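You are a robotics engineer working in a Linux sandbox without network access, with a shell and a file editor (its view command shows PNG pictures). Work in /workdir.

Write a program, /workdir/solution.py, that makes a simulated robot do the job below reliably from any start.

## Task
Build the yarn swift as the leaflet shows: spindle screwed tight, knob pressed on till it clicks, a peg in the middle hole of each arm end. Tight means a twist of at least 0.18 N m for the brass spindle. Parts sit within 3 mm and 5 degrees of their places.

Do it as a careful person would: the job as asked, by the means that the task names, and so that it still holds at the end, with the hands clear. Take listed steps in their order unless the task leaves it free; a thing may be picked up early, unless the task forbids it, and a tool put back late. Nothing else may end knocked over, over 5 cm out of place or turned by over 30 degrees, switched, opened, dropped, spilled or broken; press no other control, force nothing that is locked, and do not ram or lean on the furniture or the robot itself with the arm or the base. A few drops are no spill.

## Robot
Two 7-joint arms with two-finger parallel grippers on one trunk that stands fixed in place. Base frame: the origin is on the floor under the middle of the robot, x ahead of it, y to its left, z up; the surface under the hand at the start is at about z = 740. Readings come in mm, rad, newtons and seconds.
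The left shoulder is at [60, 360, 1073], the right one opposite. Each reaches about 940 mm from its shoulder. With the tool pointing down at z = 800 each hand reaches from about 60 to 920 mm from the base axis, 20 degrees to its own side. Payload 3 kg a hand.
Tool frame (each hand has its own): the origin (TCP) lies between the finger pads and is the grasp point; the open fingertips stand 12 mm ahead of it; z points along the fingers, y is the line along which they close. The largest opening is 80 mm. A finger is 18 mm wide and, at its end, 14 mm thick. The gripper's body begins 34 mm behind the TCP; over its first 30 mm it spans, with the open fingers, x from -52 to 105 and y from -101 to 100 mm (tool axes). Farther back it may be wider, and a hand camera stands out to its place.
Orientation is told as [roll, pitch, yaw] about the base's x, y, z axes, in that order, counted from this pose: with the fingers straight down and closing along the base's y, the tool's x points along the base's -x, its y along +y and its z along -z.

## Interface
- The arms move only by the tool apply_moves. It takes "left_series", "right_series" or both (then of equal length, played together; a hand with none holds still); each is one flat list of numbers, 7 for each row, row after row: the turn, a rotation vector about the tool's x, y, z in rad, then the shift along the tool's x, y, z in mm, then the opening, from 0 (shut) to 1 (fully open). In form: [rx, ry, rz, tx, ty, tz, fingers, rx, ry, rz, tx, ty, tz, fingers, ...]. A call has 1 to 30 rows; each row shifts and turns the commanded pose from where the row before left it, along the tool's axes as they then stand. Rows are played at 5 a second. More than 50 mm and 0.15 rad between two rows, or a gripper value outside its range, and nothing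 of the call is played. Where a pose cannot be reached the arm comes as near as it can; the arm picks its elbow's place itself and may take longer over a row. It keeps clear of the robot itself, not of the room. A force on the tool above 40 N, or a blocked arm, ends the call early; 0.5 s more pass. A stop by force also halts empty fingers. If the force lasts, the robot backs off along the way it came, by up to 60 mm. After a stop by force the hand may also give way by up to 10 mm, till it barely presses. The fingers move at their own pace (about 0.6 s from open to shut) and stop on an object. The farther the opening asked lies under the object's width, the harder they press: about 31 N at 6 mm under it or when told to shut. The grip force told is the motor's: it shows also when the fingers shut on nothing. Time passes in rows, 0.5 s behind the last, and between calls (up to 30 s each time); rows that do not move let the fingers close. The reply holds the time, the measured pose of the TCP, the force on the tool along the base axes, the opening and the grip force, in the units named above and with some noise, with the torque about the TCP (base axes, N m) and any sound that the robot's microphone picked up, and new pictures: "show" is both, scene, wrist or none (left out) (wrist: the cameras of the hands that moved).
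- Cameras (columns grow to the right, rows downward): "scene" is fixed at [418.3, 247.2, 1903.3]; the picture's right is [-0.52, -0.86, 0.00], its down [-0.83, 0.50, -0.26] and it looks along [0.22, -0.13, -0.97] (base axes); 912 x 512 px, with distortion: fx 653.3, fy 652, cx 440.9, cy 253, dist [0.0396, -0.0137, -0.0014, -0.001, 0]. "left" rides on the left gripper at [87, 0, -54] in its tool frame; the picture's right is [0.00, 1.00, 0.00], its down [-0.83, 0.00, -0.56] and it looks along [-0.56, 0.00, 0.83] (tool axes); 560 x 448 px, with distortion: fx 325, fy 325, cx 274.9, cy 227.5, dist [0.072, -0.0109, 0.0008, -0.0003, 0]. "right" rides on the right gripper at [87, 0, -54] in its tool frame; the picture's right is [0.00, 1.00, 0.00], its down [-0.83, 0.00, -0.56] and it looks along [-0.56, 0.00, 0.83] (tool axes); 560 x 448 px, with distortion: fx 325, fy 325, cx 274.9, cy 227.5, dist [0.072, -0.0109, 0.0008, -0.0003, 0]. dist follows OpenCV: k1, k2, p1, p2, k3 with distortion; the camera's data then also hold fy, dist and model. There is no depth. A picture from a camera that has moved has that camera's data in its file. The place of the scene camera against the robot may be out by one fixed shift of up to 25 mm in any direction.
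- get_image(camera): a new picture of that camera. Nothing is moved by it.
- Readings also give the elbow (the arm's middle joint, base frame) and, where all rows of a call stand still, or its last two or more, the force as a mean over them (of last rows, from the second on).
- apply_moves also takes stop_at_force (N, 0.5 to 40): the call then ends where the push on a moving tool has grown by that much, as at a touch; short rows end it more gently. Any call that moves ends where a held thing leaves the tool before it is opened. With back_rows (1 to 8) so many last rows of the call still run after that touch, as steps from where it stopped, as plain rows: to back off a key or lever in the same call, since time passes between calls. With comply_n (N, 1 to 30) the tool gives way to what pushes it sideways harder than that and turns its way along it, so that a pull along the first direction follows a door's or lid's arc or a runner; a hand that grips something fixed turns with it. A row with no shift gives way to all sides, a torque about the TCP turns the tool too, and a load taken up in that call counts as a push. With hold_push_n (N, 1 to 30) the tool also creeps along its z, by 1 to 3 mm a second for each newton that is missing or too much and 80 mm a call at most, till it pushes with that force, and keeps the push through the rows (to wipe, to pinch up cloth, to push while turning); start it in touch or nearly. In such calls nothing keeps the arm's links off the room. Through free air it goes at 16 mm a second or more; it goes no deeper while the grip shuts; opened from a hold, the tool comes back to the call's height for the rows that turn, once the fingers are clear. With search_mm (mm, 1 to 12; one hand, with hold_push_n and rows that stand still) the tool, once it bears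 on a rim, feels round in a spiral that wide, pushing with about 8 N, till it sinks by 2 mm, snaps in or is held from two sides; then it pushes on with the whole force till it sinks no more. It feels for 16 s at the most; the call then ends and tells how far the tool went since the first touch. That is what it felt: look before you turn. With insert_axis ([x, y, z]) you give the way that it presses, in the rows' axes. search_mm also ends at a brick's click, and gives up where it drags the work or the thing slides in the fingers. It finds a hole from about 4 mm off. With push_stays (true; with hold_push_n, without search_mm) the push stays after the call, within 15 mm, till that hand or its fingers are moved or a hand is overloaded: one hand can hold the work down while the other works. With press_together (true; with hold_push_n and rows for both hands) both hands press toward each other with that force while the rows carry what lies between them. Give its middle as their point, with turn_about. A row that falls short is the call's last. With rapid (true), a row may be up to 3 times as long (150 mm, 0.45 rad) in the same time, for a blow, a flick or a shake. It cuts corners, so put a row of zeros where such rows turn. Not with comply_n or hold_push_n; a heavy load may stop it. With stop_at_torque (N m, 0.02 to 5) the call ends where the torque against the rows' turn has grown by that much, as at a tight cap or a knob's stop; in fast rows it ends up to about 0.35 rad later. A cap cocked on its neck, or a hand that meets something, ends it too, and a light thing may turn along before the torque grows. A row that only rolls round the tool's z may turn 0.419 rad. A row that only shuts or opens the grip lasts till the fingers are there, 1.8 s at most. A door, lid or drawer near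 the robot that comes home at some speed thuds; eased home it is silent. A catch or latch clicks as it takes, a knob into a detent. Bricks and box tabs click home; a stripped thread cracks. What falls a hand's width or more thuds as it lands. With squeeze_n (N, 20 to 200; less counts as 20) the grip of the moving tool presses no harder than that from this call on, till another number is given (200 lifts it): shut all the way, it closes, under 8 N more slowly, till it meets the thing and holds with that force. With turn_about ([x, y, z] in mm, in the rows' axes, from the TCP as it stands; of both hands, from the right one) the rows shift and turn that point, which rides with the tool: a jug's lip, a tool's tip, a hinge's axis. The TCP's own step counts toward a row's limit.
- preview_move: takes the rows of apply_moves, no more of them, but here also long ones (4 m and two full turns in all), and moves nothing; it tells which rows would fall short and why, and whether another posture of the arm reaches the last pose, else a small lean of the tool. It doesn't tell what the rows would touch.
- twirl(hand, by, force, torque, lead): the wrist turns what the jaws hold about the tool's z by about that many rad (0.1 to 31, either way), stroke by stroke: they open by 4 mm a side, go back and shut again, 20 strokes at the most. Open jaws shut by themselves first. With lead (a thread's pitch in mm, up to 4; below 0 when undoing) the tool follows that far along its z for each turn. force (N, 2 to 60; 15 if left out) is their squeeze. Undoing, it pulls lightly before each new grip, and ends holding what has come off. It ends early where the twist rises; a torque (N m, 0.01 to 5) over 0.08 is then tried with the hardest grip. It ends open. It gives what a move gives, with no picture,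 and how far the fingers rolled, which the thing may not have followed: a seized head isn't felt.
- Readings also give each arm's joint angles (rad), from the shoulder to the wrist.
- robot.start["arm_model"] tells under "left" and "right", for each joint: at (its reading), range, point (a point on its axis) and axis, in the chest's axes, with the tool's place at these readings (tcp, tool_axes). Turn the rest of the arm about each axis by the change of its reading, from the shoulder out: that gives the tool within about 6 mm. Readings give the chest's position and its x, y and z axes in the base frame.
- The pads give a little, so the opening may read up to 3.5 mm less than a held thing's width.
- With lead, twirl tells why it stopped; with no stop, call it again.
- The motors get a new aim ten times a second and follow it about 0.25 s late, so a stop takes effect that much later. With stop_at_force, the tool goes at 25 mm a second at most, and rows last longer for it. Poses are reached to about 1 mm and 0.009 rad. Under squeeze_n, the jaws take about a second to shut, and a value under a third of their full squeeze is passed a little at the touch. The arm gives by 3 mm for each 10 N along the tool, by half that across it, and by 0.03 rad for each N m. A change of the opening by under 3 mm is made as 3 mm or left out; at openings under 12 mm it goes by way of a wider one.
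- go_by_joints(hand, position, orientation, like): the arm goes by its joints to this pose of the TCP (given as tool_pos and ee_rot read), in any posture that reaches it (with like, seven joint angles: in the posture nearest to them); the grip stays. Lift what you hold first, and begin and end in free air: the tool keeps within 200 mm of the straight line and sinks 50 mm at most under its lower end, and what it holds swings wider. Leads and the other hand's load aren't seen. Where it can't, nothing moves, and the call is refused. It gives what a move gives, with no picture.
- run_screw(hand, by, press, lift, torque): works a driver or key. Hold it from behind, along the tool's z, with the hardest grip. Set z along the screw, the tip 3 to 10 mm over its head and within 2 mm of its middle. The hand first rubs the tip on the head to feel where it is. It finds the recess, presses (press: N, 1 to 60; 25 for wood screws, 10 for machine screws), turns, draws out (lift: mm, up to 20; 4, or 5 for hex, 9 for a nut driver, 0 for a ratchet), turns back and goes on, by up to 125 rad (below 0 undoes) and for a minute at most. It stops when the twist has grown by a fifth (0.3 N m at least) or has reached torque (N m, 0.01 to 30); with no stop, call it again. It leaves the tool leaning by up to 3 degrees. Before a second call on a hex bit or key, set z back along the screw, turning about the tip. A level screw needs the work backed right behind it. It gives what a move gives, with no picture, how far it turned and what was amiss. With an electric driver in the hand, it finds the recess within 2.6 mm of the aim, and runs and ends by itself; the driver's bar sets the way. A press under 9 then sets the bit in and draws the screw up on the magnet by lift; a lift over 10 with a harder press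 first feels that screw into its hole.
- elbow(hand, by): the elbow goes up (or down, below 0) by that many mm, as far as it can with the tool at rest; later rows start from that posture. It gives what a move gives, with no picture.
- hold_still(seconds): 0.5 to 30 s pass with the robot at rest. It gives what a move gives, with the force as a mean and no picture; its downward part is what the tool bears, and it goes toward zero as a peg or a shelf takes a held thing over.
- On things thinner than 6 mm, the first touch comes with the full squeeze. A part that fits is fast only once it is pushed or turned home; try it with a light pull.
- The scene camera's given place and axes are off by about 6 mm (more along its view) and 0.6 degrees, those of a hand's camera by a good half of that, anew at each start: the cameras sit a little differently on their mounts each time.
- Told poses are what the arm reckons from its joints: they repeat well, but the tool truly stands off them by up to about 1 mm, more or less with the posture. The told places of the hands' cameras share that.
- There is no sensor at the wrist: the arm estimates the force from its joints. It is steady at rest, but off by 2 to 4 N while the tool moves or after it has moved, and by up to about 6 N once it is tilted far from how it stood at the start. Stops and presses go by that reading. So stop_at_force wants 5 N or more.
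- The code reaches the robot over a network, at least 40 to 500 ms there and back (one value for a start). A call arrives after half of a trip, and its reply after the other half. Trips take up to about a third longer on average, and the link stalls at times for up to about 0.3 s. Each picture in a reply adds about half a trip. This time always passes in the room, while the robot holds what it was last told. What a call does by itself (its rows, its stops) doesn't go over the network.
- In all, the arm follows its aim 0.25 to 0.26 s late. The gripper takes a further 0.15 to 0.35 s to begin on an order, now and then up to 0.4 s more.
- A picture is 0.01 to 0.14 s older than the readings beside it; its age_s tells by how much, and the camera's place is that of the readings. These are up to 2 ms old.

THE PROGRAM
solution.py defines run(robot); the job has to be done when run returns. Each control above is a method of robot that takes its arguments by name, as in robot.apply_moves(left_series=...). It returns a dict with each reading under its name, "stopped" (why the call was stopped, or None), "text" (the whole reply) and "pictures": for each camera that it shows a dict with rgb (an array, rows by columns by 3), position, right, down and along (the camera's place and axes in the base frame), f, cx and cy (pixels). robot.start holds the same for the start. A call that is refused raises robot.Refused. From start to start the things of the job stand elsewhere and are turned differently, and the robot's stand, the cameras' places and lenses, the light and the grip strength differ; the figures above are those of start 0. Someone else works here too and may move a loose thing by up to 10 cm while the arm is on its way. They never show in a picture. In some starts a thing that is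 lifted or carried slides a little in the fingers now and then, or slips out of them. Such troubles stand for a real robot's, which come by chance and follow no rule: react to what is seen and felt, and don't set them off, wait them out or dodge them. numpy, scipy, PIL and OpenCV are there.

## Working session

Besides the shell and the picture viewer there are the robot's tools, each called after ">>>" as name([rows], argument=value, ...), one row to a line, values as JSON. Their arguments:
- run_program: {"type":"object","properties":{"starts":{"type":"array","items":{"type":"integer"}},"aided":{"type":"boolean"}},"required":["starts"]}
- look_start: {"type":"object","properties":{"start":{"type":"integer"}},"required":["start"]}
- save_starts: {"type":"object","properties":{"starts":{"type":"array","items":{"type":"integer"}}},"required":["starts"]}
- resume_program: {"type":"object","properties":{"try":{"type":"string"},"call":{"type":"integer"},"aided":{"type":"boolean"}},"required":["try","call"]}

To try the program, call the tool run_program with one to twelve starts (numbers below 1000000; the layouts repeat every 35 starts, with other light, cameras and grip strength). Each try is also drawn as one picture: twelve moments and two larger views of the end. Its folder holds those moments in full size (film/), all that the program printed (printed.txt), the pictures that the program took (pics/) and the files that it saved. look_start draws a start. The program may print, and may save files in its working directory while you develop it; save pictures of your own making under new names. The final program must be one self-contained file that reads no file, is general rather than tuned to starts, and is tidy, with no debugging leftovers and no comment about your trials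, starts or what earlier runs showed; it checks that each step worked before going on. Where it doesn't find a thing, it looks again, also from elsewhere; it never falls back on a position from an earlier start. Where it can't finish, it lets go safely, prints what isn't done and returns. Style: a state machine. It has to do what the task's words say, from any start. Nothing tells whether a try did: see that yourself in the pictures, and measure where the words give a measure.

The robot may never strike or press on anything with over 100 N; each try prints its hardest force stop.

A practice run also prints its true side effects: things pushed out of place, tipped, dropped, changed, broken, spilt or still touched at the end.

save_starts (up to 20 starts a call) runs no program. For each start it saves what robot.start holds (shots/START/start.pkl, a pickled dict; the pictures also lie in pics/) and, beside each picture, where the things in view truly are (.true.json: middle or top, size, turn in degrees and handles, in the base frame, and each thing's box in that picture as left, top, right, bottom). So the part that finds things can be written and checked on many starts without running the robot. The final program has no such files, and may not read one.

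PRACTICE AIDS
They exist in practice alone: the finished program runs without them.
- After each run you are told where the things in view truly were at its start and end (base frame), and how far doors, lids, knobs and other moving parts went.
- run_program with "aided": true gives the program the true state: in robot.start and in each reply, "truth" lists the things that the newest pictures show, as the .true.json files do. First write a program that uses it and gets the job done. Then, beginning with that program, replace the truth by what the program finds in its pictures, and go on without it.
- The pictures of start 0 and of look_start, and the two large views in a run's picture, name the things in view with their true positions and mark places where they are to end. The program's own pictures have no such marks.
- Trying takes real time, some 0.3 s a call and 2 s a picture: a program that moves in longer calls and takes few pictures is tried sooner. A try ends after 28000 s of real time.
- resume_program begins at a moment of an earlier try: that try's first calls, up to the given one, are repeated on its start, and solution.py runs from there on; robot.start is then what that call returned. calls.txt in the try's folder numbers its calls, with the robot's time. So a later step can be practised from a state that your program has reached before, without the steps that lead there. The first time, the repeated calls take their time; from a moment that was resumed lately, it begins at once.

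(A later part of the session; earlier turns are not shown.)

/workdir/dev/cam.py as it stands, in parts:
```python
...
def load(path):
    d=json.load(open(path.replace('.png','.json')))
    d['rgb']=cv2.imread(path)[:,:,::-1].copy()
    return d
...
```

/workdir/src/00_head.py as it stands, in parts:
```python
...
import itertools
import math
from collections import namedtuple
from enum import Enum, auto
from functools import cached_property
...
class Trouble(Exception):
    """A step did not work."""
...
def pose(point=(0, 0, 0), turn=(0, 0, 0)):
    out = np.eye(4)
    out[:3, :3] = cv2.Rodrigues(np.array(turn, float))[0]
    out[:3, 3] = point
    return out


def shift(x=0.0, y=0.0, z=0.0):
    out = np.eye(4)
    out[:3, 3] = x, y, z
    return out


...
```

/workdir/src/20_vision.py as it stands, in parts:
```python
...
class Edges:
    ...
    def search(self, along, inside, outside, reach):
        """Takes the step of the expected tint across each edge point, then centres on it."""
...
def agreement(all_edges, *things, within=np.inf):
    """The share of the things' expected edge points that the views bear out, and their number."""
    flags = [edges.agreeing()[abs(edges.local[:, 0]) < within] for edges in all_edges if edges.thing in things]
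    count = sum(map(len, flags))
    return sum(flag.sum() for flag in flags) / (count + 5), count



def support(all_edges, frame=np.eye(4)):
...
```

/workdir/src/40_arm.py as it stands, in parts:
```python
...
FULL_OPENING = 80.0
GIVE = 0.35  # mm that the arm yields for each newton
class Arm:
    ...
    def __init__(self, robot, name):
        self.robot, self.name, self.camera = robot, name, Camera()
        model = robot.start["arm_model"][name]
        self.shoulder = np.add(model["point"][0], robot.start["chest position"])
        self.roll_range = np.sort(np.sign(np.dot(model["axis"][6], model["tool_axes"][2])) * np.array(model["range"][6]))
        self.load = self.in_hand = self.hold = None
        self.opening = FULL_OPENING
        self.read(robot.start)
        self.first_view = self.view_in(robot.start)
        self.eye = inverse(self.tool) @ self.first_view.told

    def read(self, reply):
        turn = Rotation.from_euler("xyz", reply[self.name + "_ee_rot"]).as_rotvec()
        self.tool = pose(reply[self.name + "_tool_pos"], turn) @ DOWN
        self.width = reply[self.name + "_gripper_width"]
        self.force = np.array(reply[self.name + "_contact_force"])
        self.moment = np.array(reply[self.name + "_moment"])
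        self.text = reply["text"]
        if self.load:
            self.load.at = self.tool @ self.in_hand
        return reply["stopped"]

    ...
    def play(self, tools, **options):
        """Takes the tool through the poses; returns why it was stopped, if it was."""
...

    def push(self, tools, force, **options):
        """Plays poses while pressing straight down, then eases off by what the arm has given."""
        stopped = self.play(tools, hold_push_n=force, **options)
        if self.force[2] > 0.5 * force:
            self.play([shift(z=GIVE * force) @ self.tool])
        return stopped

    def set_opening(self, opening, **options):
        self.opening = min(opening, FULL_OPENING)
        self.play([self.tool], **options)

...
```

View /tmp/a.png

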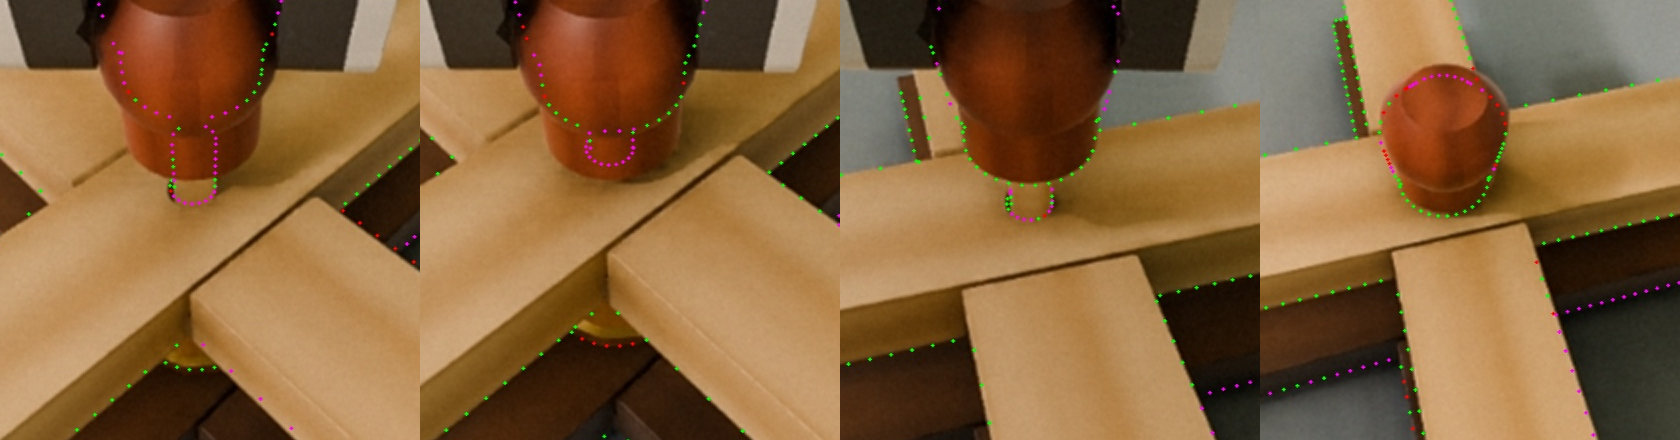

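```bash
cd /workdir && awk '/== on_pick knob/{f=1} /== on_place knob/{g++} g>1{f=0} f' runs/016_start4/log.txt | grep -v "err\|pic " | sed 's/stops so far.*//; s/the commanded pose is now the measured one//' | cut -c1-140 | head -16; grep -h "load " runs/01[56]_start*/log.txt | awk '{printf "%s ", $0; if (NR%2==0) print ""}' | sed 's/   load //g; s/d(tool)//g; s/  */ /g' | cut -c1-170 | head -70
```

```text
== on_pick knob
   plan knob r(0,17|w28 l0 g10 c0) > r(0,17|w28 l0 g6 c1)
#263 mv16 l  t494 [ 376.8  431.  1057.4] F [ 0.6 -1.2  0.1] M [ 0.    0.01 -0.21] w 80.0  
#264 mv14 r  t497 [ 783.  -419.3  826.1] F [-1.1 -2.5  0.2] M [ 0.12 -0.16 -0.26] w 80.0  
   track knob True 0.92/60 sup 0.92 vague 0.14 d [0.16 0.98 0.  ] [0. 0. 0.]
#266 mv4 r  t499 [ 782.7 -417.5  826.5] F [-1.5 -0.2  0.9] M [-0.18 -0.23 -0.4 ] w 48.0  
#267 mv15 r {'stop_at_force': 10} t503 [ 783.1 -417.1  756.3] F [-1.3 -1.6  0.5] M [ 0.17 -0.24 -0.1 ] w 48.0  
#268 mv1 r  t504 [ 783.1 -417.   756.3] F [-1.2 -1.6  0.6] M [ 0.17 -0.24 -0.1 ] w 27.2  
#269 mv6 r {'stop_at_force': 25} t506 [ 783.4 -417.2  781.3] F [-2.  -0.3 -0.9] M [-0.18 -0.37 -0.23] w 27.2  
#270 mv3 r  t508 [ 782.7 -417.9  825.9] F [ 1.3 -0.1 -0.6] M [-0.06  0.13 -0.29] w 26.8  
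   load knob 0.05 d(tool) [-0.02  0.29 -0.  ] [-0.01 -0.   -0.  ]
== on_place knob
#272 mv16 r  t513 [651.2  17.3 852.2] F [-0.6 -0.7  0.9] M [-0.16  0.01 -0.33] w 26.8  
   load knob 0.06 d(tool) [ 0.02 -0.04  0.  ] [0. 0. 0.]
   track upper arm True 0.93/176 sup 0.93 vague 0.06 d [-0.9  -0.33 -0.03] [-0.07  0.05 -0.03]
#274 mv2 r  t514 [648.4  15.1 852.1] F [ 1.5 -0.4 -1.2] M [-0.05  0.13 -0.14] w 26.8  
lower foot 0.89 [-0.6 1.47 0.95] [-0.08 -0. -0.37] lower foot 0.85 [-0.89 -0.16 -0.61] [ 0.05 0.03 -0.01] 
upper foot 0.85 [-0.6 0.77 0.01] [ 0.2 0.16 -0.23] upper foot 0.91 [ 0.4 0.01 -0.18] [ 0.06 -0.05 0.53] 
upper foot 0.91 [ 0.29 -0.18 0.03] [ 0.07 -0.04 -0.36] spindle 0.6 [2.2 0.4 2.81] [-0.21 3.05 -0.65] 
spindle 0.47 [-2.05 0.73 -1.43] [-0.12 -1.24 -0.36] spindle 0.38 [-0.49 -0.28 -0.36] [-0. -0.44 -0.03] 
lower arm 0.77 [ 0.05 0.17 -0.25] [ 0.14 -0.05 0.02] lower arm 0.82 [-0.24 0.01 0.27] [0.02 0.16 0.11] 
lower arm 0.86 [-0.25 0.16 0.12] [-0.06 0.03 -0.08] upper arm 0.85 [0.41 0.56 0.09] [ 0.08 0.1 -0.07] 
upper arm 0.9 [ 0.39 -0.33 0.21] [-0.01 -0.04 0. ] upper arm 0.88 [0.28 0.44 0.14] [-0.01 0.06 -0.01] 
knob 0.62 [ 2.57 0.61 -1.77] [ 0.01 0.08 -0. ] knob 0.66 [ 1.32 -0.27 1.64] [-0.02 -0.92 -0.04] 
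knob 0.62 [-0.53 0.49 0.23] [-0.03 -0.01 -0.04] peg 0.8 [-0.68 -0.05 0.33] [0.22 0.03 0. ] 
peg 0.84 [-0.52 -0.04 0.98] [0.17 0.36 0. ] peg 0.75 [0. 0.04 0.57] [-0.07 0.37 0. ] 
peg 0.8 [-0.35 0.11 0.71] [-0.25 -0.09 -0. ] peg 0.89 [-0.15 -0.04 0.06] [-0.03 0. 0. ] 
peg 0.83 [-0.19 -0.23 0.27] [0.26 0.46 0. ] peg 0.85 [-1.39 -0.3 0.77] [ 0.02 -0.35 -0. ] 
peg 0.74 [ 0.5 0.1 -0.27] [-0.1 0.58 -0.01] peg 0.72 [-0.66 0.39 0.88] [ 0.25 -0.06 -0. ] 
peg 0.76 [ 0.08 -0.25 1.85] [ 0.25 -0.8 0. ] peg 0.87 [-1.11 -0.21 1.76] [-0.13 -0.22 -0.01] 
peg 0.78 [-0.71 0.35 0.82] [0.34 1.05 0. ] lower foot 0.76 [-0.23 0.1 0.12] [-0.05 0.03 -0.02] 
lower foot 0.86 [-0. -0.19 0.09] [ 0.08 0.03 -0.06] upper foot 0.84 [ 0.18 -0.36 0. ] [ 0.09 -0.19 0.22] 
upper foot 0.81 [-0.38 -0.35 -0.15] [0.01 0.15 0.07] lower foot 0.83 [-0.53 0.22 0.15] [-0. -0.04 -0.05] 
lower foot 0.83 [-0.74 -0.55 -0.38] [ 0.01 0.1 -0.49] upper foot 0.67 [-0.39 0.72 0.05] [ 0.01 -0.04 -0.11] 
upper foot 0.73 [0.08 1.48 0.26] [ 0. -0.06 -0.15] upper foot 0.86 [ 0.4 -0.14 0.1 ] [ 0. -0. -0.01] 
upper foot 0.86 [ 0.12 0.13 -0.13] [0.01 0.05 0.01] spindle 0.56 [0.04 0.05 0.08] [-0. 0.02 -0.02] 
spindle 0.69 [-0.18 0.35 -0.31] [-0.01 -0.03 -0.04] spindle 0.43 [-0.08 -0.5 -0.07] [0. 0.02 0. ] 
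lower arm 0.66 [0.26 0.54 0.05] [ 0.01 -0.03 0.11] lower arm 0.87 [-0.38 -0.56 -0.18] [ 0.02 0.1 -0.04] 
lower arm 0.84 [1.03 0.09 0.15] [-0. -0.02 0.06] upper arm 0.64 [-0.09 0.77 0.19] [ 0.01 -0.04 -0.01] 
upper arm 0.86 [ 0.09 -0.15 0.06] [0.01 0.01 0.01] upper arm 0.86 [ 0.12 0.63 -0.21] [-0. 0.08 0.02] 
knob 0.05 [-0.02 0.29 -0. ] [-0.01 -0. -0. ] knob 0.06 [ 0.02 -0.04 0. ] [0. 0. 0.] 
knob 0.12 [2.48 0.12 0.22] [-0.11 2.66 -0.23] knob 0.61 [ 1.32 0.68 10.09] [-0.29 -0.63 -0.2 ] 
knob 0.69 [ 0.22 -0.55 0.53] [ 0.01 0. -0. ] knob 0.67 [0.05 0.58 0.06] [-0. 0. 0.] 
knob 0.66 [-0.22 -0.16 -0.35] [ 0. -0.02 -0. ] peg 0.76 [-0.08 0.45 -0.04] [ 0.16 -0.02 0. ] 
peg 0.82 [-0.08 -0.57 0.1 ] [ 0.19 -0.03 0. ] peg 0.65 [-0.11 0.43 0.06] [ 0.12 -0.02 0. ] 
peg 0.79 [-0.23 0.68 -0.06] [ 0.02 -0.07 -0. ] peg 0.8 [-0.17 -0.15 0.08] [-0.01 -0.06 0. ] 
peg 0.75 [-0.11 0.38 0.06] [ 0.02 -0.02 0. ] peg 0.74 [-0.27 0.21 -0.11] [ 0.07 -0.07 0. ] 
peg 0.7 [-0.86 0.41 0.93] [0.29 0.59 0.02] peg 0.78 [-0.14 0.41 -0.06] [-0. -0.04 0. ] 
peg 0.81 [-0.1 -0.04 0.06] [-0.09 -0.04 -0. ] peg 0.79 [-0.16 -0.57 0.02] [-0. -0.04 0. ] 
peg 0.71 [-0.13 0.29 0.06] [ 0.01 -0.04 0. ] lower foot 0.78 [-0.38 0.31 0.18] [ 0. -0.06 -0.19] 
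lower foot 0.86 [ 0.21 -0.29 0.02] [ 0.01 0.11 -0.03] upper foot 0.87 [ 0.1 -1.03 -0.5 ] [0.01 0.16 0.33] 
upper foot 0.86 [-0.24 -0.33 0.05] [ 0. -0.02 0.05] upper foot 0.87 [-0.3 0.34 -0.09] [ 0. -0.02 0.04] 
spindle 0.52 [-0.15 0.81 -0.2 ] [-0.01 -0.02 -0. ] spindle 0.74 [0.15 0.07 0.27] [-0. -0. -0.] 
spindle 0.75 [0.23 0.17 0.42] [-0.04 -0.01 -0.01] lower arm 0.63 [ 0.23 0.46 -0.13] [0. 0.05 0.14] 
lower arm 0.64 [0.07 0.16 0.15] [-0. -0.03 -0.09] lower arm 0.63 [ 0.02 -0.32 0.25] [-0.02 -0.06 -0. ] 
lower arm 0.7 [-0.78 0.33 -0.77] [0.01 0.12 0.12] lower arm 0.65 [ 0.73 -0.27 0.62] [-0. -0.08 -0.07] 
lower arm 0.76 [0.15 0.01 0.01] [-0. 0.01 -0.01] upper arm 0.86 [-0.11 -0.14 0.01] [ 0. -0.05 0.04] 
upper arm 0.74 [-0.55 -0.43 -0.64] [ 0.01 0.22 -0.01] upper arm 0.82 [ 0.1 -0.07 0.43] [ 0. -0.11 -0.01] 
knob 0.6 [ 3.33 -0.44 -1.43] [-0.01 1.09 0.04] knob 0.69 [-0. 0.3 -0.05] [-0. -0.01 0. ] 
knob 0.72 [-0.04 0.67 -0.24] [-0. -0. 0.] 
```

```bash
cd /workdir && grep -n -A14 "!! the knob is not where" runs/016_start5/log.txt | sed 's/stops so far.*//' | cut -c1-250; grep -n "^== on_place\|^!!" runs/016_start5/log.txt | cut -c1-100
```

```text
445:!! the knob is not where it was put
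446-== on_recover knob
447-#270 mv10 r  t458 [470.3  83.8 941.9] F [-0.4 -0.3  0.5] M [ 0.15  0.01 -0.14] w 79.6  right hand out of reach, approached as far as the arm can: row 7 (row 7: joint 1 at its end (1 is at the shoulder); short by 3.0 mm and 0.052 rad)
448-!! the right hand did not get through: out of reach
449-== on_recover knob
450-#271 mv3 r  t459 [471.1  82.6 942.9] F [0.2 0.6 0.6] M [-0.17  0.19 -0.24] w 79.6  right hand out of reach, approached as far as the arm can: row 1 (row 1: joint 1 at its end (1 is at the shoulder); short by 7.0 mm and 0.105 rad)
451-!! the right hand did not get through: out of reach
452-== on_recover knob
453-#272 mv3 r  t460 [472.4  82.6 943.7] F [0.8 0.7 0.6] M [ 0.01  0.08 -0.1 ] w 79.6  right hand out of reach, approached as far as the arm can: row 1 (row 1: joint 1 at its end (1 is at the shoulder); short by 7.0 mm and 0.087 rad)
454-!! the right hand did not get through: out of reach
455-== on_recover knob
456-#273 mv3 r  t462 [473.1  81.5 944.7] F [-1.4  0.4 -0.3] M [-0.28  0.08 -0.07] w 79.6  right hand out of reach, approached as far as the arm can: row 1 (row 1: joint 1 at its end (1 is at the shoulder); short by 6.0 mm and 0.087 rad)
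457-!! the right hand did not get through: out of reach
69:== on_place lower foot
100:== on_place upper foot
141:== on_place spindle
317:== on_place lower arm
323:!! the spindle is not where it was
339:== on_place lower arm
375:== on_place upper arm
419:== on_place knob
445:!! the knob is not where it was put
448:!! the right hand did not get through: out of reach
451:!! the right hand did not get through: out of reach
454:!! the right hand did not get through: out of reach
457:!! the right hand did not get through: out of reach
```

```bash
cd /workdir && python - <<'EOF'
import pickle,numpy as np
np.set_printoptions(precision=2,suppress=True,linewidth=200)
s=pickle.load(open('shots/5/start.pkl','rb'))
for h in('left','right'):
    m=s['arm_model'][h]; print(np.array(m['at'])); print(np.array(m['range']).T); print(np.array(m['axis']).T); print(np.array(m['point']).T)
print(s['text'][-700:])
EOF
ls runs/016_start5/pics | tail -3; cat runs/016_start5/pics/269_right.json | head -c 600
```

```text
[ 0.11 -0.42  0.15  2.53  0.07  1.03  0.2 ]
[[-2.86 -1.73 -2.86  0.1  -2.86 -0.58 -3.65]
 [ 2.86  1.73  2.86  3.04  2.86  3.12  2.08]]
[[ 0.    0.11  0.41  0.24 -0.84  0.2  -0.  ]
 [ 0.    0.99 -0.04  0.97  0.17  0.98  0.  ]
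 [-1.    0.   -0.91  0.06  0.51 -0.    1.  ]]
[[ 60.   60.  -68.9   3.8 366.6 366.6 452.9]
 [360.  360.  373.7 353.8 272.6 272.6 254.7]
 [  0.    0.  288.2 321.7 194.9 194.9  88. ]]
[ 0.3   0.17  0.1   1.85 -0.02  1.13  0.4 ]
[[-2.86 -1.73 -2.86  0.1  -2.86 -0.58 -3.65]
 [ 2.86  1.73  2.86  3.04  2.86  3.12  2.08]]
[[ 0.   -0.29  0.16 -0.39  0.83 -0.39  0.  ]
 [ 0.    0.96  0.05  0.92  0.36  0.92 -0.  ]
 [ 1.    0.    0.99  0.02 -0.43 -0.   -1.  ]]
[[  60.    60.   109.7  184.7  536.8  536.8  617.7]
 [-360.  -360.  -344.9 -313.2 -164.3 -164.3 -129.7]
 [   0.     0.   311.7  298.2  208.2  208.2  101.2]]
clock: 0.0
left_tool_pos: [453.1, 254.4, 1061.0]
left_ee_rot: [0.0, -0.001, -0.003]
left_contact_force: [0.0, 0.0, 0.0]
left_moment: [0.0, 0.0, 0.0]
left_gripper_width: 80.0
left_gripper_force: 0.1
left_joint angles: [0.106, -0.422, 0.147, 2.531, 0.07, 1.03, 0.202]
left_elbow: [4.1, 354.0, 1394.9]
right_tool_pos: [617.8, -130.2, 1074.2]
right_ee_rot: [0.0, 0.0, 0.0]
right_contact_force: [0.0, 0.0, 0.0]
right_moment: [0.0, 0.0, 0.0]
right_gripper_width: 80.0
right_gripper_force: 0.1
right_joint angles: [0.295, 0.166, 0.101, 1.85, -0.019, 1.127, 0.405]
right_elbow: [185.0, -313.1, 1370.9]
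chest position: [0.1, -0.2, 1073.1]
chest axes: [[1.0, -0.0004, 0.0], [0.0004, 1.0, 0.0], [0.0, 0.0, 1.0]]
296_right.png
307_right.json
307_right.pngcat: runs/016_start5/pics/269_right.json: No such file or directory
```

```bash
cd /workdir && python - <<'EOF'
import re
def sub(path, old, new, count=1):
    s=open(path).read(); assert old in s, (path, old[:60]); open(path,'w').write(s.replace(old,new,count))
# arm
sub('src/40_arm.py','''        self.opening = FULL_OPENING
        self.read(robot.start)''','''        self.opening, self.clicks = FULL_OPENING, 0
        self.read(robot.start)''')
sub('src/40_arm.py','''        self.text = reply["text"]
''','''        self.joints = np.array(reply[self.name + "_joint angles"])
        self.clicks += bool(re.search("heard:.*(snap|click)", reply["text"]))
''')
sub('src/40_arm.py','''    def push(self, tools, force, **options):
        """Plays poses while pressing straight down, then eases off by what the arm has given."""
        stopped = self.play(tools, hold_push_n=force, **options)
        if self.force[2] > 0.5 * force:
            self.play([shift(z=GIVE * force) @ self.tool])
        return stopped
''','''    def press(self, force, rows, **options):
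        """Presses straight down, however the tool leans."""
        self.play([self.tool] * rows, hold_push_n=force, **options)

    def ease_off(self):
        """Takes back what the arm has given under its push."""
        if self.force[2] > 6:
            self.play([shift(z=GIVE * self.force[2]) @ self.tool])

    def roll(self, angle, stride, lead=0.0, **options):
        """Turns about the tool's z and advances by lead for each rad."""
        angles = np.linspace(0, angle, math.ceil(abs(angle) / stride - 1e-6) + 1)[1:]
        if self.play([self.tool @ pose((0, 0, lead * a), (0, 0, a)) for a in angles], **options):
            raise Trouble(f"the {self.name} hand was stopped in its turn")

    def grip(self, part, width):
        self.set_opening(0)
        if abs(self.width - width) > 3.6:
            raise Trouble(f"the fingers missed the {part.name}")
''')
sub('src/00_head.py','import math\n','import math\nimport re\n')
sub('src/20_vision.py','''    return sum(flag.sum() for flag in flags) / (count + 5), count


''','''    return sum(flag.sum() for flag in flags) / (count + 5), count

''')
EOF
grep -n "insert_axis" -r src | cut -c1-160; grep -h -A3 "hold_push_n': 28" runs/01[56]*/log.txt | cut -c1-120 | head
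```

```text
src/60_work.py:174:            arm.play([arm.tool] * 3, hold_push_n=10, search_mm=3, insert_axis=(-arm.tool[2, :3]).tolist())
#213 mv15 r {'hold_push_n': 28} t479 [597.3  13.6 824.2] F [-2.4 -2.3 27.2] M [-0.24  0.15 -0.14] w 27.2  heard: snap
#214 mv1 r  t481 [597.2  13.5 824.5] F [ 0.  -0.3  1.5] M [-0.12 -0.01 -0.09] w 39.2  
#215 mv6 r {'stop_at_force': 15} t483 [595.1  12.2 839.4] F [-0.3 -1.4 -1.3] M [ 0.07  0.06 -0.17] w 39.2  
#216 mv3 r  t485 [597.7  13.1 894.1] F [-1.   0.  -0.2] M [ 0.04 -0.12 -0.19] w 80.0  
--
#297 mv15 r {'hold_push_n': 28} t575 [652.   23.4 830.3] F [-8.1 -3.7 27.7] M [-0.27 -0.14 -0.3 ] w 27.2  heard: snap | 
#298 mv1 r  t576 [652.1  23.2 830.5] F [-2.7  0.7 11.7] M [-0.12 -0.25 -0.12] w 27.2  stops so far: 2, the hardest at 40
#299 mv1 r  t578 [651.9  23.  830.6] F [-1.2 -0.3  0.4] M [-0.02 -0.2   0.  ] w 47.2  stops so far: 2, the hardest at 40
#300 mv6 r {'stop_at_force': 15} t580 [651.7  22.  855.9] F [ 0.8 -1.2 -0.1] M [-0.07 -0.02 -0.28] w 47.2  stops so far:
--
```

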